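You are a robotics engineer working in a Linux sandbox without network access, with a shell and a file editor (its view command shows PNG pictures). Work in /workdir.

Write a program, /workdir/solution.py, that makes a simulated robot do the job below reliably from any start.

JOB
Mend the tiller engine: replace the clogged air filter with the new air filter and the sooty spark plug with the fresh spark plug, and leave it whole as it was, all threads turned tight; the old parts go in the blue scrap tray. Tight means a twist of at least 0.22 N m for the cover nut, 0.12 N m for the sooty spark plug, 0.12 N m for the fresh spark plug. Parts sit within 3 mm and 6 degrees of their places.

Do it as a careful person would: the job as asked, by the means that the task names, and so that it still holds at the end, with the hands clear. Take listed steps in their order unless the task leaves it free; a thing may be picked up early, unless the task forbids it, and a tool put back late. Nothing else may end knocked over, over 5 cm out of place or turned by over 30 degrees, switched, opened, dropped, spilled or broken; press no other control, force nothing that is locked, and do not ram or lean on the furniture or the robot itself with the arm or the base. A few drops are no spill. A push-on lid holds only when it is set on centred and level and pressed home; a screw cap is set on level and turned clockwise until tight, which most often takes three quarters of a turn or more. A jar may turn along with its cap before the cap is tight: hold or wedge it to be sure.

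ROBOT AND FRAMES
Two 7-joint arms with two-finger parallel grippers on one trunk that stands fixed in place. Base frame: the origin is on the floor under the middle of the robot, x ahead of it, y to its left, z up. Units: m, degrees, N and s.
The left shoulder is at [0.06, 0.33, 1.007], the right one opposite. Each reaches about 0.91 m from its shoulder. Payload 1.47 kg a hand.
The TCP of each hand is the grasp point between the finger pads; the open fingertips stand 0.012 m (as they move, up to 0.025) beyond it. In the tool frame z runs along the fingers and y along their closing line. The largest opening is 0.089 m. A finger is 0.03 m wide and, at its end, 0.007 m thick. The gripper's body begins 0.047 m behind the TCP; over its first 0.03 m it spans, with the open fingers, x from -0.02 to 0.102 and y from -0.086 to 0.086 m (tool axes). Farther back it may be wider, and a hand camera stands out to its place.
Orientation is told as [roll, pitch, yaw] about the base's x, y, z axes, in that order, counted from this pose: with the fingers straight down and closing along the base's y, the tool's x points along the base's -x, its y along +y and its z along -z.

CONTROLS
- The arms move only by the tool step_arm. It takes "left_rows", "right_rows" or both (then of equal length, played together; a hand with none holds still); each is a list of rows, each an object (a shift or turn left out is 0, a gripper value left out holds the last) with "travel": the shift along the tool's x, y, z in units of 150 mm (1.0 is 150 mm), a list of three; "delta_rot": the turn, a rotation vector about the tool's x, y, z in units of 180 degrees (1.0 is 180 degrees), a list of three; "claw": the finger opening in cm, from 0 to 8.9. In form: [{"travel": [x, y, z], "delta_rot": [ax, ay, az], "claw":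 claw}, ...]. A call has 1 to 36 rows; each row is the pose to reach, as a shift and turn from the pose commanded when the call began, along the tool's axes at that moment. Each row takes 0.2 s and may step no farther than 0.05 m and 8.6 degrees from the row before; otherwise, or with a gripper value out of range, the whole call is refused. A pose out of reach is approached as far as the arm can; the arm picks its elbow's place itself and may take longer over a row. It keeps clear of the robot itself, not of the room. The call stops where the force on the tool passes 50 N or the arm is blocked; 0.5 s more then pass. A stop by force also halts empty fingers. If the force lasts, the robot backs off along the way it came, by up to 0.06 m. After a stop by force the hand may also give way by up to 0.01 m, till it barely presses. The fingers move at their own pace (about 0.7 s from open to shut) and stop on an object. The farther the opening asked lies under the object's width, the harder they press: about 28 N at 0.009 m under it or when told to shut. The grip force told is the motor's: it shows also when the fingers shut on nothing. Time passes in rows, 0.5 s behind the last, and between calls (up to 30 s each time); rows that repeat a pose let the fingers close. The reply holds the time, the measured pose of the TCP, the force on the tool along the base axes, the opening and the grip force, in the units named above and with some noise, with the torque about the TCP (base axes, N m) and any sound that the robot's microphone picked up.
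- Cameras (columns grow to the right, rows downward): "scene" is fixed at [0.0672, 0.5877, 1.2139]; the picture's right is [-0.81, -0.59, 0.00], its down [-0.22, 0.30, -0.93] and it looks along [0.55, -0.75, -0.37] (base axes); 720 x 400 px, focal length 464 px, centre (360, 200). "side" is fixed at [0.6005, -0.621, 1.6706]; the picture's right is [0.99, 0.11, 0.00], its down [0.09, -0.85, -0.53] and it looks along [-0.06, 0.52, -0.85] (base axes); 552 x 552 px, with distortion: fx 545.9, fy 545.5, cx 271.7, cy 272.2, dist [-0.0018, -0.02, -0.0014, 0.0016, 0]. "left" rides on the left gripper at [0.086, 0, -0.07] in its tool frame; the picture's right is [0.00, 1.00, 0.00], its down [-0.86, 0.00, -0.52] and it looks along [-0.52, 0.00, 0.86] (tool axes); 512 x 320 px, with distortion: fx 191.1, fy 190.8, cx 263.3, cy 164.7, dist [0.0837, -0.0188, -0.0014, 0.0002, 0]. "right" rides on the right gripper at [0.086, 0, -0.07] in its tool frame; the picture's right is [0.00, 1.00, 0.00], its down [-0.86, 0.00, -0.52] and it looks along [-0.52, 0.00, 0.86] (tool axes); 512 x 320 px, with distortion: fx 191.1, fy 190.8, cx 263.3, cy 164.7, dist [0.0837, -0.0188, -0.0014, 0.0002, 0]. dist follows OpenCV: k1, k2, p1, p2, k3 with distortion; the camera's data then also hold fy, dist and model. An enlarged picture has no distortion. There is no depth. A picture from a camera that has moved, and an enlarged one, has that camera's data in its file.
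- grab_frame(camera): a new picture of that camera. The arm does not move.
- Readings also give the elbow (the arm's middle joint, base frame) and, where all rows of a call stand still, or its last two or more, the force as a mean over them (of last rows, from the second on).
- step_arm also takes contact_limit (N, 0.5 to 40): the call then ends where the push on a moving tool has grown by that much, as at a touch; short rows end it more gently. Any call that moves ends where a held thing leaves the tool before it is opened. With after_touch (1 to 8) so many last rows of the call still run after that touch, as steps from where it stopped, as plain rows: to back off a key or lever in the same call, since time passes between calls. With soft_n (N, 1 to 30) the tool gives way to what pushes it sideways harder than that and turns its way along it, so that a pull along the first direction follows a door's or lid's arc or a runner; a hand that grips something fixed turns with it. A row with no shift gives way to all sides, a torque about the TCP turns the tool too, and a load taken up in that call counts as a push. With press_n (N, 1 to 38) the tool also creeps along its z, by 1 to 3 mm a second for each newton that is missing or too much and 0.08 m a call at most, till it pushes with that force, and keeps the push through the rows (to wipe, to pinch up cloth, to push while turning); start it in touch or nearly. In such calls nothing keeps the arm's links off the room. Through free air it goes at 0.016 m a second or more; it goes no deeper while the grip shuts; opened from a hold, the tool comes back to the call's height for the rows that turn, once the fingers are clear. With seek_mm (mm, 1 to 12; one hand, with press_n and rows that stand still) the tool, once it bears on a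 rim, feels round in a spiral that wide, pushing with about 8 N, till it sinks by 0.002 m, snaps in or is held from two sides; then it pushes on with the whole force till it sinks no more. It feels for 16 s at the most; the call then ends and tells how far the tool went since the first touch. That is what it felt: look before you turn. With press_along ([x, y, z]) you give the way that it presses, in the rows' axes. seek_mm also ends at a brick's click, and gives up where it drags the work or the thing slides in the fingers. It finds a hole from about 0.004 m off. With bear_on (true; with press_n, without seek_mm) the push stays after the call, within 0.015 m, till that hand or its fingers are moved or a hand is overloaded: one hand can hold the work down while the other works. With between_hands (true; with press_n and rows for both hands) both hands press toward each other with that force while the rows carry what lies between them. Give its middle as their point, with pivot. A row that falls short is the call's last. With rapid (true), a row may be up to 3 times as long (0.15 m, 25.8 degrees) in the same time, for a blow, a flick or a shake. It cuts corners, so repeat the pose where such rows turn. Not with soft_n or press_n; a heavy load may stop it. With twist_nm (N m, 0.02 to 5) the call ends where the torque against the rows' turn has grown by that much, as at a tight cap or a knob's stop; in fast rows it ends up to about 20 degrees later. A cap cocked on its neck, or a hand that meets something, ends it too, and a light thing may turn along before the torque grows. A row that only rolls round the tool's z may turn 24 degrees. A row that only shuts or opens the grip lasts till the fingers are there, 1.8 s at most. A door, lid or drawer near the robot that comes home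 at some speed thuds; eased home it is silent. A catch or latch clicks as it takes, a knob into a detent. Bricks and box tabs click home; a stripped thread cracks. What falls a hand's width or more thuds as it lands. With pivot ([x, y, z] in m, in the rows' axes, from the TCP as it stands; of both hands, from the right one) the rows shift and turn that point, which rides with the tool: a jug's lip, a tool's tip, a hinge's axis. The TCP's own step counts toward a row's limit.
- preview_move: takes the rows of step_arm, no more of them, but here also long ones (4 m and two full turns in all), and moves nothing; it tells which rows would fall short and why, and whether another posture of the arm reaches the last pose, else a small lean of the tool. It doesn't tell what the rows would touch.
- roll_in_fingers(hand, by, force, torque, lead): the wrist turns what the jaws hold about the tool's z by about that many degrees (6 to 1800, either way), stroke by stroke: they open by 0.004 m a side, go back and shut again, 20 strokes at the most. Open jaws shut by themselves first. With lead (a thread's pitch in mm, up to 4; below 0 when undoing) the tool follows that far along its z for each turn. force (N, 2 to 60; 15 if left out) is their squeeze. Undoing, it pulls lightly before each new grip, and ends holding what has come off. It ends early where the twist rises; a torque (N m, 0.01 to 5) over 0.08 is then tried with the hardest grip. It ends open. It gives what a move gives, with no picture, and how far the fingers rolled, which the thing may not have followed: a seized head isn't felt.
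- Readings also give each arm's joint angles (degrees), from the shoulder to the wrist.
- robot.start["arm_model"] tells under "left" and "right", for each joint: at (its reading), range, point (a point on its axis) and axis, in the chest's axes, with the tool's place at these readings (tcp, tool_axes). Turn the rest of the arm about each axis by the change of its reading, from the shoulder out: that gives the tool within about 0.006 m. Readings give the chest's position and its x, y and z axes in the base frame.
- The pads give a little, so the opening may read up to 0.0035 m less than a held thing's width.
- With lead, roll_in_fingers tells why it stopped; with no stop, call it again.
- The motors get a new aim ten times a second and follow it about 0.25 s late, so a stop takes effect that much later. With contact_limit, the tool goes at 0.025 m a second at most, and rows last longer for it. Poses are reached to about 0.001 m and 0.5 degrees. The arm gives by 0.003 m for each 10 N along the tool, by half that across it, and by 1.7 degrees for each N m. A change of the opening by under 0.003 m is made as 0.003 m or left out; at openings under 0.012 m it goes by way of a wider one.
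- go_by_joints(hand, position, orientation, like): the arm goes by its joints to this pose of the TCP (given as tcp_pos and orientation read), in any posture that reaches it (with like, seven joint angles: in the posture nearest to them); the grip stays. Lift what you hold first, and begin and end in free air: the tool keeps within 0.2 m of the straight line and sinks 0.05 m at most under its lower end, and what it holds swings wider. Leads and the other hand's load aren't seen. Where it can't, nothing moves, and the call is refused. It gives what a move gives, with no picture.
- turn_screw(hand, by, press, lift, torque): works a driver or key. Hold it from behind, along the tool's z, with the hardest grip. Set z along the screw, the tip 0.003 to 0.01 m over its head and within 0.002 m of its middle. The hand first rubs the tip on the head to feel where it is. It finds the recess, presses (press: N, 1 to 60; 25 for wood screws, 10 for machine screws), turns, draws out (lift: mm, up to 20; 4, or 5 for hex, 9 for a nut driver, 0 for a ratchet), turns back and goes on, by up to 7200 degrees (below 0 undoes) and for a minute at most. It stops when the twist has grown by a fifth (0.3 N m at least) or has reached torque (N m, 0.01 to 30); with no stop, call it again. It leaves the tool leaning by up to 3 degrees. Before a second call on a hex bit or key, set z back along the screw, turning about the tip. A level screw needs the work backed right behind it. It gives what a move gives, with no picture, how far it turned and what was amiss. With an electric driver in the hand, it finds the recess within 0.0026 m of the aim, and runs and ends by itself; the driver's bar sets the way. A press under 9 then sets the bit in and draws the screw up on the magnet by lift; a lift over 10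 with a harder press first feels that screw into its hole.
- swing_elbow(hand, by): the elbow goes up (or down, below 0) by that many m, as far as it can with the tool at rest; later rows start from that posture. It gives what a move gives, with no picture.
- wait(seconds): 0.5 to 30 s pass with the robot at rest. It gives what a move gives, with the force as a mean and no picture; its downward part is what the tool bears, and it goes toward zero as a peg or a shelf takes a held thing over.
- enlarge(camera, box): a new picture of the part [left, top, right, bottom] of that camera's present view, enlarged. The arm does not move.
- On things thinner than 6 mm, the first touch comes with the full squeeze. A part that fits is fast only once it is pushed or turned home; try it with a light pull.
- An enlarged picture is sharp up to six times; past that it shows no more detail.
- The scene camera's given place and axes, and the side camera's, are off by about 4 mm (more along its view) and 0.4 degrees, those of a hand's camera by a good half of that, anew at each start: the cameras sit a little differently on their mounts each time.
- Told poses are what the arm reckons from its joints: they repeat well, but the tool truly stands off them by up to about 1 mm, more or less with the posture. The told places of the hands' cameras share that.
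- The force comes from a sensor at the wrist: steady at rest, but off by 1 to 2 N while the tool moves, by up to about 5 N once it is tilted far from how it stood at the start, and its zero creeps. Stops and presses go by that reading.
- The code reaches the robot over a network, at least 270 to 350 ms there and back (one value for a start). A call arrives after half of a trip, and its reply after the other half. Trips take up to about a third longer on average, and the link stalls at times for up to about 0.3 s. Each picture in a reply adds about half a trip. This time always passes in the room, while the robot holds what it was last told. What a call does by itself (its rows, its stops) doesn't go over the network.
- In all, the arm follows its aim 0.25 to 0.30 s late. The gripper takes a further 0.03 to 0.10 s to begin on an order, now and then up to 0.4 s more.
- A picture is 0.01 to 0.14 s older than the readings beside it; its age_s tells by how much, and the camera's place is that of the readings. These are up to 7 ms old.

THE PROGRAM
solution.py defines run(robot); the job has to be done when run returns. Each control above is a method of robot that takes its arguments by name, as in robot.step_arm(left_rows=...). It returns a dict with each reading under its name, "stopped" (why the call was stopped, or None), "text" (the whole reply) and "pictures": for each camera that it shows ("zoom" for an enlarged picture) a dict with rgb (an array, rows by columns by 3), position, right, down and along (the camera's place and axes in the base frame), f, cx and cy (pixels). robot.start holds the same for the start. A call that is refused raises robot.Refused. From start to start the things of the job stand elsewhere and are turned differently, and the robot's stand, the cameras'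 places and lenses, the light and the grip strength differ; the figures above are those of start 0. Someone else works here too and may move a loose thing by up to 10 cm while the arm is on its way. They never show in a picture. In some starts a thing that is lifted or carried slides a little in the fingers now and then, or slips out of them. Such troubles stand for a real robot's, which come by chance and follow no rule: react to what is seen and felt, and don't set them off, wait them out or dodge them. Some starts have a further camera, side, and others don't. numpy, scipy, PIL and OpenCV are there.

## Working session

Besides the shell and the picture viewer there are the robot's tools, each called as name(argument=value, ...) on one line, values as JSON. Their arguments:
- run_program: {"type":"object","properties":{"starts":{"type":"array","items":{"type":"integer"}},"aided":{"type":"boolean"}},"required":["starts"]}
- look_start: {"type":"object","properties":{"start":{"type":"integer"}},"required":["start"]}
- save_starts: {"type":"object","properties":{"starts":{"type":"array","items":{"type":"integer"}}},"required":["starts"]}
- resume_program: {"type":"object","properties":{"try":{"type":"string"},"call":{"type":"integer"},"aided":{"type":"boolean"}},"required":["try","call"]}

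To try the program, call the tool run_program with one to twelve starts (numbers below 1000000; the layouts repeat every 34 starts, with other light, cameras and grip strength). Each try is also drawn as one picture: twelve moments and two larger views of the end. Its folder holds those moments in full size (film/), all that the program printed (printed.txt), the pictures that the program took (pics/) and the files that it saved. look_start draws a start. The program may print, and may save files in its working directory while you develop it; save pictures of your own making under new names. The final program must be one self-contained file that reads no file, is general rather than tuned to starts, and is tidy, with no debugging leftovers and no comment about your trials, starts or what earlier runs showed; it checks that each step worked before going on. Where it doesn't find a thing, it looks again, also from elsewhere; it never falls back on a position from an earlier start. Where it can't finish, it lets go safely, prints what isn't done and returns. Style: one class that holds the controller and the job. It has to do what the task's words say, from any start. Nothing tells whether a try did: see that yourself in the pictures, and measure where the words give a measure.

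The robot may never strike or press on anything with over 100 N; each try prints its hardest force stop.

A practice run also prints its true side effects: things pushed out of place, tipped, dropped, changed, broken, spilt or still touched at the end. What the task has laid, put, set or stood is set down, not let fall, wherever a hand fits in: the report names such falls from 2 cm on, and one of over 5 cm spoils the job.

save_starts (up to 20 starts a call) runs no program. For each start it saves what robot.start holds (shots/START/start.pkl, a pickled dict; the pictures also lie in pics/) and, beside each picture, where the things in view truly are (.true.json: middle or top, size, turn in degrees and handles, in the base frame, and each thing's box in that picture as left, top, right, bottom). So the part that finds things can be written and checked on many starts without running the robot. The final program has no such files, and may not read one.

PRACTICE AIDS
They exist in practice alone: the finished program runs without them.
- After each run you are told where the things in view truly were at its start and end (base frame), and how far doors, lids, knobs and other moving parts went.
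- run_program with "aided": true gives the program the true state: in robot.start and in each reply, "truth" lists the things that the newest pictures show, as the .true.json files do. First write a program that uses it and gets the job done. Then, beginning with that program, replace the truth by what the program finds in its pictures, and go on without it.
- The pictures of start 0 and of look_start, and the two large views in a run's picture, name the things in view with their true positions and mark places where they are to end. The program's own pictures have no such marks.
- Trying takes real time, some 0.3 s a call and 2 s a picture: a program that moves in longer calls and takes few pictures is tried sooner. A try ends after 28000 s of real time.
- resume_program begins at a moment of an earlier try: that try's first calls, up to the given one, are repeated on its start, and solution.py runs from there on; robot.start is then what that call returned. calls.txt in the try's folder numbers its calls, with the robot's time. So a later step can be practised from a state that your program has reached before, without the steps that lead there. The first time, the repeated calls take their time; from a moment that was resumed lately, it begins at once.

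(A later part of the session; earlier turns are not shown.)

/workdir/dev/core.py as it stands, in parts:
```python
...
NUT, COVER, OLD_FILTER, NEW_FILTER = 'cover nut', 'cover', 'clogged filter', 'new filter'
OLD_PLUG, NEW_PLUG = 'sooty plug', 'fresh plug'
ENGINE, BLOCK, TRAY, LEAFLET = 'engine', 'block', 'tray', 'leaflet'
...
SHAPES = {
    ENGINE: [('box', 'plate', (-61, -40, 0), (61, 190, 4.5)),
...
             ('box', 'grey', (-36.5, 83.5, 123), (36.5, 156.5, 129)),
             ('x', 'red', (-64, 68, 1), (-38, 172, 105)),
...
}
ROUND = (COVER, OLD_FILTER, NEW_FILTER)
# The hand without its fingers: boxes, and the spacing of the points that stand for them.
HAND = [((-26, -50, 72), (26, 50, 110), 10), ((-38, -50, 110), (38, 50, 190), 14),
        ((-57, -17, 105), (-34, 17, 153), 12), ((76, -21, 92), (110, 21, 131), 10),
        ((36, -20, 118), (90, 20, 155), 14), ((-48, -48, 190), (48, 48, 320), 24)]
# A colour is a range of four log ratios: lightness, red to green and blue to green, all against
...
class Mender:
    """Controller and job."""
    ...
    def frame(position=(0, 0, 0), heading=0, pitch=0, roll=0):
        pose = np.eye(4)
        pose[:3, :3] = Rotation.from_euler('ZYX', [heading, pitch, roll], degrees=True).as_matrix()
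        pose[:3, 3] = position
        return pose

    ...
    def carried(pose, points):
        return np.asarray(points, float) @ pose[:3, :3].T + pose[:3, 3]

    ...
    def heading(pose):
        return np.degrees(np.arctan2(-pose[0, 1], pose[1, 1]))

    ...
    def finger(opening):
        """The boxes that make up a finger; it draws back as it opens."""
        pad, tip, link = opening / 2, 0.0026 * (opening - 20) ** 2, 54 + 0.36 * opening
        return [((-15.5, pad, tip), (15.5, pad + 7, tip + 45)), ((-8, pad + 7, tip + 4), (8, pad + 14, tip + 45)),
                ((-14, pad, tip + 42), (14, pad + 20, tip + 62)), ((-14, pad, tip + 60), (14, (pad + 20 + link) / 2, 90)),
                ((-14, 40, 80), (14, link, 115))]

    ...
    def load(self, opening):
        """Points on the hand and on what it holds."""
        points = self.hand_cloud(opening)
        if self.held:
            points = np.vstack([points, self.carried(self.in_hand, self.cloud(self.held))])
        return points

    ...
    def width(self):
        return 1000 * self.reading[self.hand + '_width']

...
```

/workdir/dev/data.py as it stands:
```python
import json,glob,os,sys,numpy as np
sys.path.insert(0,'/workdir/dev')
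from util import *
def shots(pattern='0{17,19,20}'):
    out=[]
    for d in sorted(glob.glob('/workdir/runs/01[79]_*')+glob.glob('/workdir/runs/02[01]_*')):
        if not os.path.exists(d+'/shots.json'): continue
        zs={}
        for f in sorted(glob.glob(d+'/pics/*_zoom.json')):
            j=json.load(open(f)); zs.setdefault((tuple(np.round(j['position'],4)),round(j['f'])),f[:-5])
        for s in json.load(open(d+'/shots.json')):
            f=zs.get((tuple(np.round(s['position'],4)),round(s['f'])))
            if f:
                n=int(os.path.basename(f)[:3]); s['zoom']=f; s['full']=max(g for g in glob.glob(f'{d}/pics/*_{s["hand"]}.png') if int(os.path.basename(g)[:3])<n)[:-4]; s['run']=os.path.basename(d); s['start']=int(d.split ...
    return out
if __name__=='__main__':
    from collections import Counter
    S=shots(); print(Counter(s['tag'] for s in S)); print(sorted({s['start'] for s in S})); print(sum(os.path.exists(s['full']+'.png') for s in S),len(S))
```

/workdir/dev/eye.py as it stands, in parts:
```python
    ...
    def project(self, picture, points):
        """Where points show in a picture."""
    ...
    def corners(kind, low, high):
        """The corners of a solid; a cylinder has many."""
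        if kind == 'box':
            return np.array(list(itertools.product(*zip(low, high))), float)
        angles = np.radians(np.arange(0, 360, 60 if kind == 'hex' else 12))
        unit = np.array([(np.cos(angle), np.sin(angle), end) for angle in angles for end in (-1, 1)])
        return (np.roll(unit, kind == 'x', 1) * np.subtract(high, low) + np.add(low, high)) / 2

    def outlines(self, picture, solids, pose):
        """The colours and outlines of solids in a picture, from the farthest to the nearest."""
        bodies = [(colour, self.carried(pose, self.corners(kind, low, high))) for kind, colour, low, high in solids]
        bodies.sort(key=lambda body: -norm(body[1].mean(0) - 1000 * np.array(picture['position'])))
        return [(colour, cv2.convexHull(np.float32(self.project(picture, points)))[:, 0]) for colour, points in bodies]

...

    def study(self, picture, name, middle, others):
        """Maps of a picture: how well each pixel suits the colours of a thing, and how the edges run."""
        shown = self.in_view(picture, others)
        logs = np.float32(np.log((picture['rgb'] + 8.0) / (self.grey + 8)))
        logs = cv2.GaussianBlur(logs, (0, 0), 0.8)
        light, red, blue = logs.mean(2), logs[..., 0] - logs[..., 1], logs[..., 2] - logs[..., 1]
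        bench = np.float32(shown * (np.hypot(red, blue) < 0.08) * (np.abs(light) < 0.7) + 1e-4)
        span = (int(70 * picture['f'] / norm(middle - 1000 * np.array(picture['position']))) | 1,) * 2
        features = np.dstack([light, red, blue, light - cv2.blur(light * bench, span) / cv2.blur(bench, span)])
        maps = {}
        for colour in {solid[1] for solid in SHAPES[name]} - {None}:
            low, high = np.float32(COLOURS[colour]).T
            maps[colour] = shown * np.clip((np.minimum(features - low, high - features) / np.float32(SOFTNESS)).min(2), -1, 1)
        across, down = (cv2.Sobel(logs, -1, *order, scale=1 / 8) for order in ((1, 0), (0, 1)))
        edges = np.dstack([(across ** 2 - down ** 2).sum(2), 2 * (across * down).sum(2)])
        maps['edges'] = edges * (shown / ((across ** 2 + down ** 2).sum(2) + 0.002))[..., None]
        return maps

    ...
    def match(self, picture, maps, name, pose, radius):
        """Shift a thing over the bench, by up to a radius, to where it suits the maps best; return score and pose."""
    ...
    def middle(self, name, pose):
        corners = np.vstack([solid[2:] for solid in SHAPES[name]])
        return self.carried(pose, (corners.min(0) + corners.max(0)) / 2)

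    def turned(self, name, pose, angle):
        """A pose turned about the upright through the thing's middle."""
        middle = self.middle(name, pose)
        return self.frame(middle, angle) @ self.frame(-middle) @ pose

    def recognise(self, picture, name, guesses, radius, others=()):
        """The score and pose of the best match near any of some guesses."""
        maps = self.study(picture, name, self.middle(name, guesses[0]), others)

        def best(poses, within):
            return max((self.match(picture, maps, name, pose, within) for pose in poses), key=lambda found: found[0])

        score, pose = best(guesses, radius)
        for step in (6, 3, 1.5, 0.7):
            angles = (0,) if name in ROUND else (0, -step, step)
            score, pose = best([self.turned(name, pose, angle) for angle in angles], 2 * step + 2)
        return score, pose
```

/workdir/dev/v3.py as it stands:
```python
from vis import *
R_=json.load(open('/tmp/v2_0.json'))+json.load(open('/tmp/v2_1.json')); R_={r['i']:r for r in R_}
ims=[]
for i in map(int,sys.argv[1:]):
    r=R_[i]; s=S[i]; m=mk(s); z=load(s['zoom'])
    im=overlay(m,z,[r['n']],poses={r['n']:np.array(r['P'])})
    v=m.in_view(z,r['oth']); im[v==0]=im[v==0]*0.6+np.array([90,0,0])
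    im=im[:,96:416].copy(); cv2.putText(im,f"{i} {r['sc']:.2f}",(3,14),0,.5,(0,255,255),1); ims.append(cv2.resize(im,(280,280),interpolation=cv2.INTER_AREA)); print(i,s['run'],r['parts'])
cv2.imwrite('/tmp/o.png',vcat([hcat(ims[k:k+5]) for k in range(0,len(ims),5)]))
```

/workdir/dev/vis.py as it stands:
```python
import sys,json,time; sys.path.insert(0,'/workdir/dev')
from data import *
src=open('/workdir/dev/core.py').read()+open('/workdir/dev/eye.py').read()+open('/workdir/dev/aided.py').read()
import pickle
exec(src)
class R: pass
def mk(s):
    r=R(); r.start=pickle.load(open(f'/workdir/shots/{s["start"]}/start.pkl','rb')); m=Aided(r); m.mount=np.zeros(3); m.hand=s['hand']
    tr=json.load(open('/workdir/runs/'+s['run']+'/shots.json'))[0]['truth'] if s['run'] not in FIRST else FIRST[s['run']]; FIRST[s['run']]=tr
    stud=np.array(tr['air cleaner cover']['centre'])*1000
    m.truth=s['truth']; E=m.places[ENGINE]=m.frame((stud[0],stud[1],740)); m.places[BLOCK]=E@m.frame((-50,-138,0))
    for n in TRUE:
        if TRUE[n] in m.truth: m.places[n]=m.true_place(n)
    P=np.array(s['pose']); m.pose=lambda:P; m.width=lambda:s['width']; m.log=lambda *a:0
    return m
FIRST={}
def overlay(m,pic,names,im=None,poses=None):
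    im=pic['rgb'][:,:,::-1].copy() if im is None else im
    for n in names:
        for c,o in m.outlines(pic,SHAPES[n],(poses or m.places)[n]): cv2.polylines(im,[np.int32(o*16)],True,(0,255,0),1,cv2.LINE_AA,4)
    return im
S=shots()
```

```bash
cd /workdir/dev; python3 v3.py 22 748 161 474 442 10 154 273 105 622
```

```text
22 017_start2 {'white': 0.29, 'edges': 0.56}
748 020_start6 {'white': 0.2, 'edges': 0.95}
161 019_start19 {'white': 0.32, 'edges': 0.78}
474 020_start19 {'white': 0.33, 'edges': 0.8}
442 020_start13 {'white': 0.11, 'edges': 0.76}
10 017_start2 {'blue': 0.57, 'edges': 0.59}
154 019_start19 {'blue': 0.18, 'edges': 0.7}
273 019_start31 {'blue': 0.53, 'edges': 0.69}
105 019_start11 {'orange': 0.05, 'edges': 0.85}
622 020_start29 {'black': 0.37, 'edges': 0.82}
```

View /tmp/o.png

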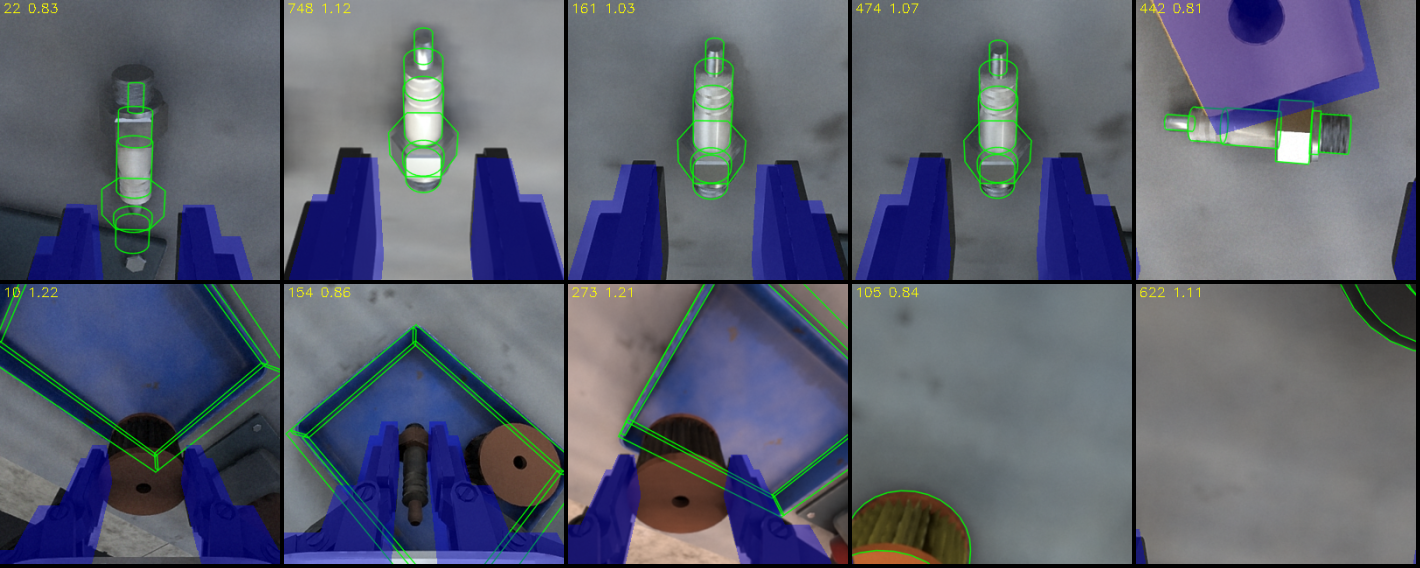

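```bash
cd /workdir; cat > /tmp/ed.py <<'E'
p='/workdir/dev/eye.py'; s=open(p).read()
def rep(a,b,n=1):
    global s
    assert s.count(a)==n,(a,s.count(a)); s=s.replace(a,b)
def between(a,b,new):
    global s
    i=s.index(a); j=s.index(b,i); s=s[:i]+new+s[j:]
between("    def outlines(self","    def study(",'''    def outlines(self, picture, solids, pose, above=0):
        """The colours and outlines of those solids that reach above a height, from the farthest to the nearest."""
        bodies = [(colour, self.carried(pose, self.corners(kind, low, high))) for kind, colour, low, high in solids]
        bodies.sort(key=lambda body: -norm(body[1].mean(0) - 1000 * np.array(picture['position'])))
        return [(colour, cv2.convexHull(np.float32(self.project(picture, points)))[:, 0])
                for colour, points in bodies if points[:, 2].max() > above]

    def in_view(self, picture, sought=None, above=0):
        """The part of a picture that is filled neither by the hand nor by other things above a height."""
        fingers = [('box', None, np.subtract(low, 2) * (1, side, 1), np.add(high, 2) * (1, side, 1))
                   for low, high in self.finger(self.width()) for side in (-1, 1)]
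        things = [(SHAPES[name], place) for name, place in self.places.items() if name != sought]
        if self.held:
            things.append((SHAPES[self.held], self.pose() @ self.in_hand))
        mask = np.ones(picture['rgb'].shape[:2], np.float32)
        for solids, pose in [(fingers, self.pose()), *things]:
            for _, outline in self.outlines(picture, solids, pose, above):
                cv2.fillConvexPoly(mask, np.int32(outline), 0)
        return cv2.erode(mask, np.ones((5, 5)))

    def balance(self, picture):
        """Take the grey of the bench from a whole picture."""
        pixels = picture['rgb'][self.in_view(picture) > 0]
        self.grey = np.median(pixels[pixels.mean(1) >= np.percentile(pixels.mean(1), 45)], 0)

''')
rep("def study(self, picture, name, middle, others):","def study(self, picture, name, pose):")
rep("        shown = self.in_view(picture, others)\n","        middle = self.middle(name, pose)\n        shown = self.in_view(picture, name, middle[2])\n")
i=s.index("    def recognise(")
s=s[:i]+'''    def recognise(self, picture, name, guesses, radius):
        """The score and pose of the best match near any of some guesses."""
        maps = self.study(picture, name, guesses[0])

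        def best(poses, within):
            return max((self.match(picture, maps, name, pose, within) for pose in poses), key=lambda found: found[0])

        score, pose = best(guesses, radius)
        for step in (6, 3, 1.5, 0.7):
            angles = (0,) if name in ROUND else (0, -step, step)
            score, pose = best([self.turned(name, pose, angle) for angle in angles], 2 * step + 2)
        return score, pose

    def headings(self, name, pose):
        """A pose turned in all the ways that look different."""
        return [self.turned(name, pose, angle) for angle in (TURNS[name] if pose[2, 2] > 0.5 else range(0, 360, 15))]

    def resting_pose(self, name, spot):
        """How a thing would stand or lie on the bench at a spot."""
        pose = self.frame((*spot[:2], self.bench))
        if name in (OLD_PLUG, NEW_PLUG):
            return pose @ self.frame((0, PLUG_LENGTH / 2, 14), 0, 0, 98)
        return pose @ self.frame(pitch=27 * (name == LEAFLET))

    def candidates(self, picture, name, spots, spacing):
        """The likeliest poses of a thing near some spots of the bench, the best first."""
        poses = [self.resting_pose(name, spot) for spot in spots]
        maps = self.study(picture, name, poses[len(poses) // 2])
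        found, distinct = [], []
        for pose in poses:
            pixel = self.project(picture, pose[:3, 3])
            if (pixel > 0).all() and (pixel < picture['rgb'].shape[1::-1]).all():
                found += [self.match(picture, maps, name, turned, 0.6 * spacing) for turned in self.headings(name, pose)]
        for _, pose in sorted(found, key=lambda match: -match[0]):
            if all(norm(self.middle(name, pose) - self.middle(name, other)) > 25 for other in distinct):
                distinct.append(pose)
                self.cand = getattr(self, 'cand', []) + [_]
                if len(distinct) == 4:
                    break
        return distinct
'''
open(p,'w').write(s)
p='/workdir/dev/core.py'; s=open(p).read()
rep("ROUND = (COVER, OLD_FILTER, NEW_FILTER)\n","""ROUND = (COVER, OLD_FILTER, NEW_FILTER)
# The turns in which a standing thing is tried against a picture.
TURNS = {ENGINE: range(-30, 31, 15), LEAFLET: range(-32, 33, 8), NUT: range(0, 180, 15), TRAY: range(0, 180, 15),
         BLOCK: range(0, 90, 15), OLD_PLUG: range(0, 60, 15), NEW_PLUG: range(0, 60, 15), **dict.fromkeys(ROUND, [0])}
""")
open(p,'w').write(s)
E
python3 /tmp/ed.py; cd dev; cat > v6.py <<'E'
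from vis import *
cv2.setNumThreads(1)
import glob
part=int(sys.argv[1])
for st in range(part,34,2):
    r=R(); r.start=pickle.load(open(f'/workdir/shots/{st}/start.pkl','rb')); m=Mender(r); th={}
    for f in glob.glob(f'/workdir/shots/{st}/pics/*.true.json'):
        for t in json.load(open(f))['things']: th[t['name']]=t
    stud=np.array(th['cover nut']['centre'][:2])*1000; line=f'{st:2d}'; t=time.time()
    for m.hand in ('right','left'):
        pic=r.start['pictures'][m.hand]; m.balance(pic); m.cand=[]
        c=m.candidates(pic,ENGINE,list(itertools.product(range(450,851,100),range(-500,401,100))),100)
        sc,P=m.recognise(pic,ENGINE,m.headings(ENGINE,c[0]),20)
        line+=f' | {sc:.2f} 2nd {m.cand[1]:.2f} err {norm(P[:2,3]-stud):3.0f} h {m.heading(P):4.1f}'
    print(line,f'{time.time()-t:.1f}s')
E
export OMP_NUM_THREADS=1 OPENBLAS_NUM_THREADS=1; python3 v6.py 0 > /tmp/o0.txt & python3 v6.py 1 > /tmp/o1.txt; wait; sort -n /tmp/o0.txt /tmp/o1.txt
```

```text
 0 | 0.88 2nd 0.35 err   3 h -1.5 | 1.00 2nd 0.29 err   1 h  0.8 5.8s
 1 | 0.77 2nd 0.30 err   4 h -0.0 | 1.00 2nd 0.28 err   6 h  0.8 5.9s
 2 | 0.94 2nd 0.28 err   9 h  0.8 | 0.94 2nd 0.33 err  11 h  1.5 5.8s
 3 | 0.72 2nd 0.33 err   7 h -1.5 | 0.81 2nd 0.38 err  10 h  2.2 6.3s
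 4 | 0.94 2nd 0.25 err   2 h -3.0 | 0.79 2nd 0.37 err   1 h -0.0 5.4s
 5 | 0.80 2nd 0.46 err   8 h -0.0 | 0.51 2nd 0.29 err   2 h  0.8 6.3s
 6 | 0.93 2nd 0.43 err   3 h -0.0 | 0.91 2nd 0.37 err   4 h -0.0 5.6s
 7 | 0.94 2nd 0.21 err   4 h -1.5 | 0.94 2nd 0.37 err   5 h -0.0 5.4s
 8 | 0.90 2nd 0.22 err   8 h -0.0 | 1.14 2nd 0.43 err  10 h  1.5 5.5s
 9 | 0.99 2nd 0.26 err   6 h  0.7 | 0.91 2nd 0.49 err   3 h  0.8 5.5s
10 | 1.02 2nd 0.24 err   2 h -1.5 | 0.74 2nd 0.35 err   3 h  4.5 5.6s
11 | 0.72 2nd 0.38 err   4 h -1.5 | 1.10 2nd 0.28 err   3 h -0.0 5.5s
12 | 0.80 2nd 0.43 err   6 h -0.7 | 1.02 2nd 0.24 err   3 h  2.2 5.2s
13 | 1.04 2nd 0.25 err   2 h -0.7 | 0.81 2nd 0.43 err   3 h -3.8 5.5s
14 | 1.10 2nd 0.44 err   5 h -0.0 | 0.84 2nd 0.30 err   5 h  0.8 5.4s
15 | 0.74 2nd 0.27 err   7 h -0.0 | 0.94 2nd 0.34 err   9 h  0.7 5.3s
16 | 0.93 2nd 0.18 err   7 h  1.5 | 0.77 2nd 0.50 err   7 h  0.8 5.2s
17 | 0.78 2nd 0.29 err   6 h  0.7 | 0.97 2nd 0.27 err   4 h  0.8 5.2s
18 | 0.82 2nd 0.20 err   9 h -2.2 | 0.76 2nd 0.52 err   4 h -0.0 5.2s
19 | 0.93 2nd 0.23 err   5 h  1.5 | 0.83 2nd 0.39 err   6 h  0.7 5.0s
20 | 0.94 2nd 0.40 err   8 h  0.7 | 0.84 2nd 0.39 err   6 h  0.8 5.0s
21 | 0.83 2nd 0.30 err   7 h -0.8 | 0.90 2nd 0.29 err   4 h  1.5 5.0s
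22 | 0.85 2nd 0.25 err   4 h -1.5 | 0.91 2nd 0.33 err   2 h -0.7 5.0s
23 | 0.85 2nd 0.24 err   7 h -2.2 | 0.98 2nd 0.37 err  10 h  1.5 4.8s
24 | 0.89 2nd 0.23 err   8 h -2.2 | 0.95 2nd 0.37 err   2 h -0.0 4.6s
25 | 0.93 2nd 0.34 err   8 h -0.0 | 1.15 2nd 0.37 err   5 h -0.0 4.8s
26 | 0.90 2nd 0.35 err   5 h -2.2 | 1.00 2nd 0.29 err   8 h -0.7 4.8s
27 | 1.00 2nd 0.22 err   9 h  0.7 | 0.82 2nd 0.35 err  11 h  0.8 5.1s
28 | 0.88 2nd 0.30 err   5 h -0.0 | 0.81 2nd 0.51 err   3 h  1.5 4.8s
29 | 0.92 2nd 0.24 err   3 h -1.5 | 0.85 2nd 0.27 err   6 h  1.5 4.6s
30 | 0.82 2nd 0.30 err   6 h -0.8 | 1.01 2nd 0.45 err   1 h -0.7 4.7s
31 | 0.91 2nd 0.31 err   6 h -0.0 | 0.90 2nd 0.40 err   5 h -0.0 5.3s
32 | 0.74 2nd 0.38 err   5 h -0.8 | 0.93 2nd 0.34 err   5 h  2.2 4.9s
33 | 0.67 2nd 0.36 err   2 h  1.5 | 0.91 2nd 0.30 err   8 h  0.8 4.7s
```

```bash
cd /workdir; ls; ls dev; wc -l dev/core.py dev/eye.py dev/aided.py; cat dev/core.py | sed -n 1,420p
```

```text
dev
pics
runs
shots
solution.py
start0
aided.py
base.py
c1.py
core.py
core_019.py
data.py
e1.py
e10.py
e11.py
e12.py
e13.py
e14.py
e2.py
e3.py
e4.py
e5.py
e6.py
e7.py
e8.py
e9.py
eye.py
g1.py
g2.py
m1.png
m2.png
mont.py
o1.py
p1.py
p2.py
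p3.py
p4.py
p5.py
p6.py
p7.py
p8.py
summ.py
summ2.py
tile.py
util.py
v1.py
v2.py
v2p.py
v2s.py
v3.py
v4.py
v5.py
v6.py
vis.py
  888 dev/core.py
  150 dev/eye.py
  103 dev/aided.py
 1141 total
"""Mend the tiller engine: fit the new air filter and the fresh spark plug, scrap the old ones.

Lengths are in mm, angles in degrees, poses are 4 x 4 matrices in the base frame.
The hand's frame sits between the fingertips: z up to the wrist, x toward the camera,
y along the closing line. A part's frame sits in the middle of its foot, z along its axis.
"""
import itertools

import cv2
import numpy as np
from numpy.linalg import inv, norm
from scipy.spatial.transform import Rotation

NUT, COVER, OLD_FILTER, NEW_FILTER = 'cover nut', 'cover', 'clogged filter', 'new filter'
OLD_PLUG, NEW_PLUG = 'sooty plug', 'fresh plug'
ENGINE, BLOCK, TRAY, LEAFLET = 'engine', 'block', 'tray', 'leaflet'

# A shape is a list of solids: (kind, colour, low corner, high corner).
# The kind is 'box', 'hex' or the axis of the cylinder that fills those corners.
SHAPES = {
    ENGINE: [('box', 'plate', (-61, -40, 0), (61, 190, 4.5)),
             ('box', 'black', (-38, 75, 4), (38, 165, 75)),
             ('box', 'black', (-36.5, 83.5, 75), (36.5, 156.5, 123)),
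             ('box', 'grey', (-36.5, 83.5, 123), (36.5, 156.5, 129)),
             ('x', 'red', (-64, 68, 1), (-38, 172, 105)),
             ('x', 'red', (-85, 80, 13), (-64, 160, 93)),
             ('box', None, (-85, 52, 68), (-68, 80, 102)),
             ('box', 'cream', (42, 75, 60), (80, 165, 125)),
             ('z', 'black', (48, 131, 125), (76, 159, 138)),
             ('box', 'brown', (-27, 160, 65), (27, 190, 122)),
             ('box', None, (-15, -15, 35), (15, 84, 92)),
             ('box', None, (-9, -3, 4), (9, 3, 70)),
             ('z', 'black', (-42, -42, 85), (42, 42, 97)),
             ('z', None, (-3.5, -3.5, 97), (3.5, 3.5, 166))],
    NUT: [('z', 'brass', (-8.7, -8.7, 0), (8.7, 8.7, 9)),
          ('z', 'brass', (-8.7, -8.7, 9), (8.7, 8.7, 9.5)),
          ('z', None, (-4.3, -4.3, 9.5), (4.3, 4.3, 9.6)),
          ('box', 'brass', (-14, -2, 9.5), (-8, 2, 12.5)), ('box', 'brass', (-19, -2, 12.5), (-12, 2, 20)),
          ('box', 'brass', (8, -2, 9.5), (14, 2, 12.5)), ('box', 'brass', (12, -2, 12.5), (19, 2, 20))],
    COVER: [('z', 'black', (-36, -36, 0), (36, 36, 51)),
            ('z', 'black', (-32.5, -32.5, 54.9), (32.5, 32.5, 55)),
            ('z', 'black', (-21.3, -21.3, 55), (21.3, 21.3, 66.9)),
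            ('z', 'black', (-21.3, -21.3, 66.9), (21.3, 21.3, 67)),
            ('z', None, (-4.5, -4.5, 67), (4.5, 4.5, 67.1))],
    OLD_FILTER: [('z', None, (-28, -28, 0), (28, 28, 46.5)),
                 ('z', 'brown', (-28, -28, 46.5), (28, 28, 48)),
                 ('z', None, (-4.5, -4.5, 48), (4.5, 4.5, 48.1))],
    NEW_FILTER: [('z', None, (-28, -28, 0), (28, 28, 46.5)),
                 ('z', 'orange', (-28, -28, 46.5), (28, 28, 48)),
                 ('z', None, (-4.5, -4.5, 48), (4.5, 4.5, 48.1))],
    OLD_PLUG: [('z', 'black', (-7, -7, 0), (7, 7, 13)),
               ('hex', 'brown', (-12, -12, 13), (12, 12, 24)),
               ('z', 'black', (-6.5, -6.5, 24), (6.5, 6.5, 55)),
               ('z', None, (-2.7, -2.7, 55), (2.7, 2.7, 64.5))],
    NEW_PLUG: [('z', None, (-6.6, -6.6, 0), (6.6, 6.6, 10)),
               ('z', None, (-7.5, -7.5, 10), (7.5, 7.5, 13)),
               ('hex', None, (-12, -12, 13), (12, 12, 24)),
               ('z', 'white', (-6.5, -6.5, 24), (6.5, 6.5, 43.5)),
               ('z', 'white', (-6, -6, 43.5), (6, 6, 55)),
               ('z', None, (-2.7, -2.7, 55), (2.7, 2.7, 64.5))],
    BLOCK: [('box', 'wood', (-25, -25, 0), (25, 25, 23)),
            ('box', 'wood', (-25, -25, 23), (25, 25, 24)),
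            ('z', 'black', (-7.5, -7.5, 24), (7.5, 7.5, 24.1))],
    TRAY: [('box', 'blue', (-75, -95, 0), (75, 95, 3)),
           ('box', 'blue', (-75, -95, 3), (-71, 95, 29)), ('box', 'blue', (71, -95, 3), (75, 95, 29)),
           ('box', 'blue', (-71, -95, 3), (71, -91, 29)), ('box', 'blue', (-71, 91, 3), (71, 95, 29))],
    LEAFLET: [('box', 'paper', (0, -210, 0), (3, 210, 297))],
}
ROUND = (COVER, OLD_FILTER, NEW_FILTER)
# The turns in which a standing thing is tried against a picture.
TURNS = {ENGINE: range(-30, 31, 15), LEAFLET: range(-32, 33, 8), NUT: range(0, 180, 15), TRAY: range(0, 180, 15),
         BLOCK: range(0, 90, 15), OLD_PLUG: range(0, 60, 15), NEW_PLUG: range(0, 60, 15), **dict.fromkeys(ROUND, [0])}
# The hand without its fingers: boxes, and the spacing of the points that stand for them.
HAND = [((-26, -50, 72), (26, 50, 110), 10), ((-38, -50, 110), (38, 50, 190), 14),
        ((-57, -17, 105), (-34, 17, 153), 12), ((76, -21, 92), (110, 21, 131), 10),
        ((36, -20, 118), (90, 20, 155), 14), ((-48, -48, 190), (48, 48, 320), 24)]
# A colour is a range of four log ratios: lightness, red to green and blue to green, all against
# the grey bench, and lightness against the surroundings.
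ANY = (-9, 9)
COLOURS = {'black': ((-9, -0.4), (-0.08, 0.14), (-0.14, 0.1), ANY),
           'grey': ((-0.7, 0.1), (-0.06, 0.06), (-0.1, 0.06), ANY),
           'plate': ((-9, -0.2), (-0.3, -0.04), (0.0, 0.2), ANY),
           'red': (ANY, (0.35, 9), (-0.3, 0.1), ANY),
           'orange': ((-1.0, 9), (0.42, 9), (-9, -0.35), ANY),
           'brown': ((-9, -0.3), (0.13, 0.5), (-0.35, -0.02), ANY),
           'brass': (ANY, (-0.1, 0.42), (-9, -0.2), ANY),
           'wood': ((-0.8, 9), (0.08, 0.32), (-0.5, -0.17), ANY),
           'blue': (ANY, (-9, 0), (0.12, 9), ANY),
           'cream': ((-0.3, 9), (-0.03, 0.1), (-0.25, -0.04), ANY),
           'paper': (ANY, (-0.03, 9), (-9, -0.04), ANY),
           'white': (ANY, (-0.08, 0.1), (-0.13, 0.08), (0.02, 9))}
SOFTNESS = (0.15, 0.04, 0.04, 0.12)
# How a standing part is held: fingertips above its foot, its width, the opening to come in with,
# and the turn after which it looks the same to the fingers.
HOLDS = {NUT: (1.5, 18, 32, 180), COVER: (57, 43, 60, 15), OLD_FILTER: (23, 56, 72, 15),
         NEW_FILTER: (23, 56, 72, 15), OLD_PLUG: (13, 21, 34, 60), NEW_PLUG: (13, 21, 34, 60)}
# Where a part sits in the engine's frame, and how far it has to rise to come clear.
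SEATS = {NUT: ((0, 0, 159), 7), COVER: ((0, 0, 92), 74), OLD_FILTER: ((0, 0, 92), 74),
         NEW_FILTER: ((0, 0, 92), 74), OLD_PLUG: ((0, 120, 123), 9), NEW_PLUG: ((0, 120, 123), 9)}
TIGHT = {NUT: 0.36, NEW_PLUG: 0.22}     # N m, well above what the job asks for
PITCH = 1.25                            # of both threads
STROKES = 18                            # more than either thread needs
BLOCK_FLOOR = 15                        # the foot of a plug that stands in the block
PLUG_LENGTH, PLUG_WAIST = 64.5, 43      # the waist is where a lying plug is taken
TIPS = 25                               # the fingertips lie this far beyond the TCP
WRIST_TURN = 150                        # the wrist's free turn to either side
SPARE = 13                              # headroom for a part that has slid down in the fingers
HOPS = [(0, 0, 0)] + [(r * np.cos(a), r * np.sin(a), 0) for r, count in ((2.5, 6), (5, 10))
                      for a in np.arange(count) * 2 * np.pi / count]    # where to feel for a hole
HOVER = 55                              # the hand looks at a part from this far off


class Mender:
    """Controller and job."""

    def __init__(self, robot):
        self.robot = robot
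        self.reading = robot.start
        self.hand = 'right'
        self.claw = 89
        self.bench = 740.0
        self.places = {}
        self.held = None
        self.in_hand = None
        self.taken_as = None
        self.axes = {}
        self.mount = np.zeros(3)

    # ------------------------------------------------------------------ geometry

    @staticmethod
    def frame(position=(0, 0, 0), heading=0, pitch=0, roll=0):
        pose = np.eye(4)
        pose[:3, :3] = Rotation.from_euler('ZYX', [heading, pitch, roll], degrees=True).as_matrix()
        pose[:3, 3] = position
        return pose

    @classmethod
    def raised(cls, pose, by):
        return cls.frame((0, 0, by)) @ pose

    @classmethod
    def backed(cls, pose, by):
        return pose @ cls.frame((0, 0, by))

    @staticmethod
    def carried(pose, points):
        return np.asarray(points, float) @ pose[:3, :3].T + pose[:3, 3]

    @staticmethod
    def wrapped(angle, period=360):
        return (angle + period / 2) % period - period / 2

    @staticmethod
    def heading(pose):
        return np.degrees(np.arctan2(-pose[0, 1], pose[1, 1]))

    @staticmethod
    def apart(one, other):
        """Distance and angle between two poses."""
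        turn = Rotation.from_matrix(one[:3, :3].T @ other[:3, :3])
        return norm(one[:3, 3] - other[:3, 3]), np.degrees(turn.magnitude())

    @staticmethod
    def surface(kind, low, high, spacing):
        """Points on the surface of a solid, and their outward normals."""
        low, high = np.array(low, float), np.array(high, float)
        half = (high - low) / 2
        ticks = [np.linspace(-h, h, int(2 * h / spacing) + 2) for h in half]
        points, normals = [], []
        for axis, side in itertools.product(range(3), (-1, 1)):
            face = [[side * half[i]] if i == axis else ticks[i] for i in range(3)]
            points.append(np.stack(np.meshgrid(*face), -1).reshape(-1, 3))
            normals.append(np.tile(side * np.eye(3)[axis], (len(points[-1]), 1)))
        points, normals = np.vstack(points), np.vstack(normals)
        if kind != 'box':
            across = [1, 2] if kind == 'x' else [0, 1]
            flat = points[:, across]
            outward = flat / np.maximum(norm(flat, axis=1, keepdims=True), 1e-9)
            points[:, across] = outward * np.abs(flat).max(1, keepdims=True)
            normals[:, across] = outward * norm(normals[:, across], axis=1, keepdims=True)
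        return points + (low + high) / 2, normals

    @classmethod
    def cloud(cls, name, spacing=5):
        return np.vstack([cls.surface(kind, low, high, spacing)[0] for kind, _, low, high in SHAPES[name]])

    @staticmethod
    def distance(name, points):
        """Distance of points, given in a shape's frame, from that shape."""
        nearest = np.full(len(points), np.inf)
        for kind, _, low, high in SHAPES[name]:
            half = np.subtract(high, low) / 2
            offset = np.abs(points - np.add(low, high) / 2)
            beyond = offset - half
            if kind != 'box':
                axis = 0 if kind == 'x' else 2
                radial = np.hypot(offset[:, axis - 1], offset[:, axis - 2]) - half[axis - 1]
                beyond = np.column_stack([radial, beyond[:, axis]])
            nearest = np.minimum(nearest, norm(np.maximum(beyond, 0), axis=1) + np.minimum(beyond.max(1), 0))
        return nearest

    @staticmethod
    def finger(opening):
        """The boxes that make up a finger; it draws back as it opens."""
        pad, tip, link = opening / 2, 0.0026 * (opening - 20) ** 2, 54 + 0.36 * opening
        return [((-15.5, pad, tip), (15.5, pad + 7, tip + 45)), ((-8, pad + 7, tip + 4), (8, pad + 14, tip + 45)),
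                ((-14, pad, tip + 42), (14, pad + 20, tip + 62)), ((-14, pad, tip + 60), (14, (pad + 20 + link) / 2, 90)),
                ((-14, 40, 80), (14, link, 115))]

    @classmethod
    def hand_cloud(cls, opening):
        """Points on the hand."""
        finger = np.vstack([cls.surface('box', *box, spacing)[0]
                            for box, spacing in zip(cls.finger(opening), (5, 7, 10, 10, 10))])
        body = np.vstack([cls.surface('box', *box)[0] for box in HAND])
        return np.vstack([finger, finger * (1, -1, 1), body])

    def gaps(self, points, skip=()):
        """The distance of points from each thing on the bench, up to 100."""
        gaps = []
        for name, place in self.places.items():
            local = self.carried(inv(place), points)
            low = np.min([solid[2] for solid in SHAPES[name]], 0) - 100
            high = np.max([solid[3] for solid in SHAPES[name]], 0) + 100
            near = local[((local > low) & (local < high)).all(1) & (name not in skip)]
            gaps.append(self.distance(name, near).min(initial=100))
        return np.array(gaps)

    def load(self, opening):
        """Points on the hand and on what it holds."""
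        points = self.hand_cloud(opening)
        if self.held:
            points = np.vstack([points, self.carried(self.in_hand, self.cloud(self.held))])
        return points

    def shoulder(self, hand=None):
        chest = 1000 * np.array(self.reading['chest position'])
        return chest + (60, 330 if (hand or self.hand) == 'left' else -330, 0)

    def stretch(self, pose, hand=None):
        """What is left of the arm's reach at a pose, and how far the wrist is turned there."""
        wrist = pose[:3, :3].T @ (pose[:3, 3] - self.shoulder(hand)) + (0, 0, 272)
        spare = 649 - np.hypot(wrist[2], norm(wrist[:2]) - 76)
        return spare, -np.degrees(np.arctan2(wrist[1], wrist[0]))

    def within_reach(self, pose, turn=WRIST_TURN):
        spare, turned = self.stretch(pose)
        return spare > 6 and abs(turned) <= turn

    def bearing(self, point):
        away = np.asarray(point)[:2] - self.shoulder()[:2]
        return np.degrees(np.arctan2(away[1], away[0]))

    # ------------------------------------------------------------------ moving

    def pose(self):
        """The hand's measured pose."""
        roll, pitch, yaw = self.reading[self.hand + '_orientation']
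        tcp = self.frame(1000 * np.array(self.reading[self.hand + '_tcp_pos']), yaw, pitch, roll)
        return tcp @ self.frame((0, 0, -TIPS), 180)

    def width(self):
        return 1000 * self.reading[self.hand + '_width']

    def twist(self):
        return self.reading[self.hand + '_moment'][2]

    def rows(self, poses):
        start = inv(self.backed(self.pose(), TIPS))
        steps = [start @ self.backed(pose, TIPS) for pose in poses]
        return {self.hand + '_rows': [
            {'travel': (step[:3, 3] * (1, -1, -1) / 150).tolist(),
             'delta_rot': (Rotation.from_matrix(step[:3, :3]).as_rotvec() * (1, -1, -1) / np.pi).tolist(),
             'claw': self.claw / 10} for step in steps]}

    def play(self, poses, **options):
        """Go through poses; tell whether the move was stopped."""
        for first in range(0, len(poses), 36):
            self.reading = self.robot.step_arm(**self.rows(poses[first:first + 36]), **options)
            if self.held and (self.width() < 3 or 'left the tool' in (self.reading['stopped'] or '')):
                name, self.held = self.held, None
                raise LookupError(name)
            if self.reading['stopped']:
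                return True
        return False

    def line(self, start, goal, step=35.0, turn=7.5, long_way=False):
        """Poses from start to goal; the heading turns the short way round or the long way."""
        swing = self.wrapped(self.heading(goal) - self.heading(start))
        rest = Rotation.from_matrix(start[:3, :3].T @ self.frame(heading=-swing)[:3, :3] @ goal[:3, :3])
        swing -= 360 * np.sign(swing) * long_way
        shift = goal[:3, 3] - start[:3, 3]
        count = int(max(norm(shift) / step, np.hypot(swing, np.degrees(rest.magnitude())) / turn)) + 1
        poses = []
        for share in np.arange(1, count + 1) / count:
            pose = self.frame(start[:3, 3] + share * shift, share * swing)
            pose[:3, :3] = pose[:3, :3] @ start[:3, :3] @ Rotation.from_rotvec(share * rest.as_rotvec()).as_matrix()
            poses.append(pose)
        return poses

    def slide(self, goal, step=35.0):
        """A straight move through free air."""
        self.follow(self.line(self.pose(), goal, step))

    def settle(self, goal):
        """Go to a pose nearby as exactly as the arm can."""
        for _ in range(4):
            error = inv(goal) @ self.pose()
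            if norm(error[:2, 3]) < 0.45 and abs(error[2, 3]) < 1 and self.apart(goal, self.pose())[1] < 0.4:
                break
            self.slide(goal)

    def feel(self, goal, step=1.2, force=3):
        """Go slowly toward a pose; tell whether something was met."""
        return self.play(self.line(self.pose(), goal, step), contact_limit=force)

    def set_claw(self, opening):
        self.claw = opening
        self.play([self.pose()])

    def land(self, goal, beyond, along=None):
        """Come down on a pose: briskly at first, then by feel; tell whether something was met."""
        along = along or self.raised
        if self.feel(along(goal, 4), 3, 4):
            goal = along(goal, self.apart(goal, self.pose())[0])
        self.settle(along(goal, 3.5))
        return self.feel(along(goal, -beyond))

    def seek(self, radius):
        """Press down lightly and feel round for the hole."""
        down = self.pose()[2, :3] * (-1, 1, 1)
        self.play([self.pose()] * 3, press_n=8, seek_mm=radius, press_along=down.tolist())

    def drawn_in(self, pose):
        """A pose drawn toward the shoulder as far as the arm's reach asks."""
        outward = self.frame(heading=self.bearing(pose[:3, 3]))[:3, 0]
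        for _ in range(4):
            pose = self.frame(outward * min(self.stretch(pose)[0] - 5, 0)) @ pose
        return pose

    def joined(self, stops, step=35.0, turn=7.5):
        """Poses along the lines from stop to stop."""
        return [pose for one, other in zip(stops, stops[1:]) if max(self.apart(one, other)) > 0.01
                for pose in self.line(one, other, step, turn)]

    def route(self, goal):
        """A clear way to a pose, as low as may be, or None."""
        start = self.pose()
        points = self.load(max(self.width(), self.claw))

        def gaps(pose):
            placed = self.carried(pose, points)
            return np.append(self.gaps(placed), placed[:, 2].min() - self.bench)

        ends = [(end, gaps(end) - 1.5) for end in (start, goal)]

        def clear(stops, growth=0.0):
            for pose in self.joined(stops, 12, 8):
                needed = np.min([gap + growth * self.apart(end, pose)[0] for end, gap in ends], 0)
                if (gaps(pose) < np.minimum(needed, 16 if growth else 6)).any():
                    return False
            return True

        def lifted(pose, height):
            return self.drawn_in(self.raised(pose, height - pose[2, 3])) if height > pose[2, 3] else pose

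        long_way = any(abs(self.stretch(pose)[1]) > 176 for pose in self.line(start, goal, 12, 5))
        heights = [0, *np.arange(max(start[2, 3], goal[2, 3]), self.bench + 400, 25)]
        for first, height in itertools.product((start, self.backed(start, HOVER)), heights):
            up, over = lifted(first, height), lifted(goal, height)
            across = [up, *map(self.drawn_in, self.line(up, over, long_way=long_way)[:-1]), over]
            if clear(across, 0.1) and clear([start, first, up]) and clear([over, goal]):
                poses = self.joined([start, first, *across, goal]) or [goal]
                sample = poses[::-(len(poses) // 36 + 1)][::-1]
                return poses if 'every row is in reach' in self.robot.preview_move(**self.rows(sample))['text'] else None
        return None

    def follow(self, poses):
        if self.play(poses):
            raise RuntimeError('the hand was stopped: ' + self.reading['stopped'])

    def travel(self, goals):
        """Go to the first of some poses to which there is a way, and return it."""
        for goal in itertools.islice(goals, 10):
            poses = self.route(goal)
            if poses:
                self.follow(poses)
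                return goal
        raise RuntimeError('no clear way for the hand')

    # ------------------------------------------------------------------ taking and putting

    def free_poses(self, options, skip=(), margin=4, turn=WRIST_TURN):
        """Of (cost, hand pose, opening) options, the cheapest first, those with room and in reach."""
        clouds = {}
        for _, pose, opening in sorted(options, key=lambda option: option[0]):
            path = [self.backed(pose, by) for by in (0, HOVER / 2, HOVER)]
            if self.within_reach(path[0], turn) and self.within_reach(path[-1], turn):
                if opening not in clouds:
                    clouds[opening] = self.hand_cloud(opening)
                points = np.vstack([self.carried(stop, clouds[opening]) for stop in path])
                if points[:, 2].min() > self.bench - 1.5 and self.gaps(points, skip).min() >= margin:
                    yield pose, opening

    def leaning(self, spot, heading, pitch):
        """The hand's pose that has the lowest part of its fingertips at a spot."""
        rise = (0, 0, 3.5 * abs(np.sin(np.radians(pitch))))
        return self.frame(spot + rise, heading, pitch) @ self.frame((-12 * np.sign(pitch), 0, 0))

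    def standing_grasps(self, name, place):
        """Ways to take a standing part: upright and square to it if possible, else leaning along the pads."""
        height, _, opening, period = HOLDS[name]
        now = self.heading(self.pose())
        for turn, pitch in itertools.product(range(0, 360, 15), (0, -12, 12, -24, 24, -36, 36, -46, 46)):
            heading, skew = self.heading(place) + turn, abs(self.wrapped(turn, period))
            pose = self.leaning(place[:3, 3] + (0, 0, height), heading, pitch)
            if skew <= 30:
                yield (10 * abs(pitch) + 3 * skew + 0.1 * abs(self.wrapped(heading - now))
                       + 0.15 * abs(self.stretch(pose)[1]), pose, opening)
```

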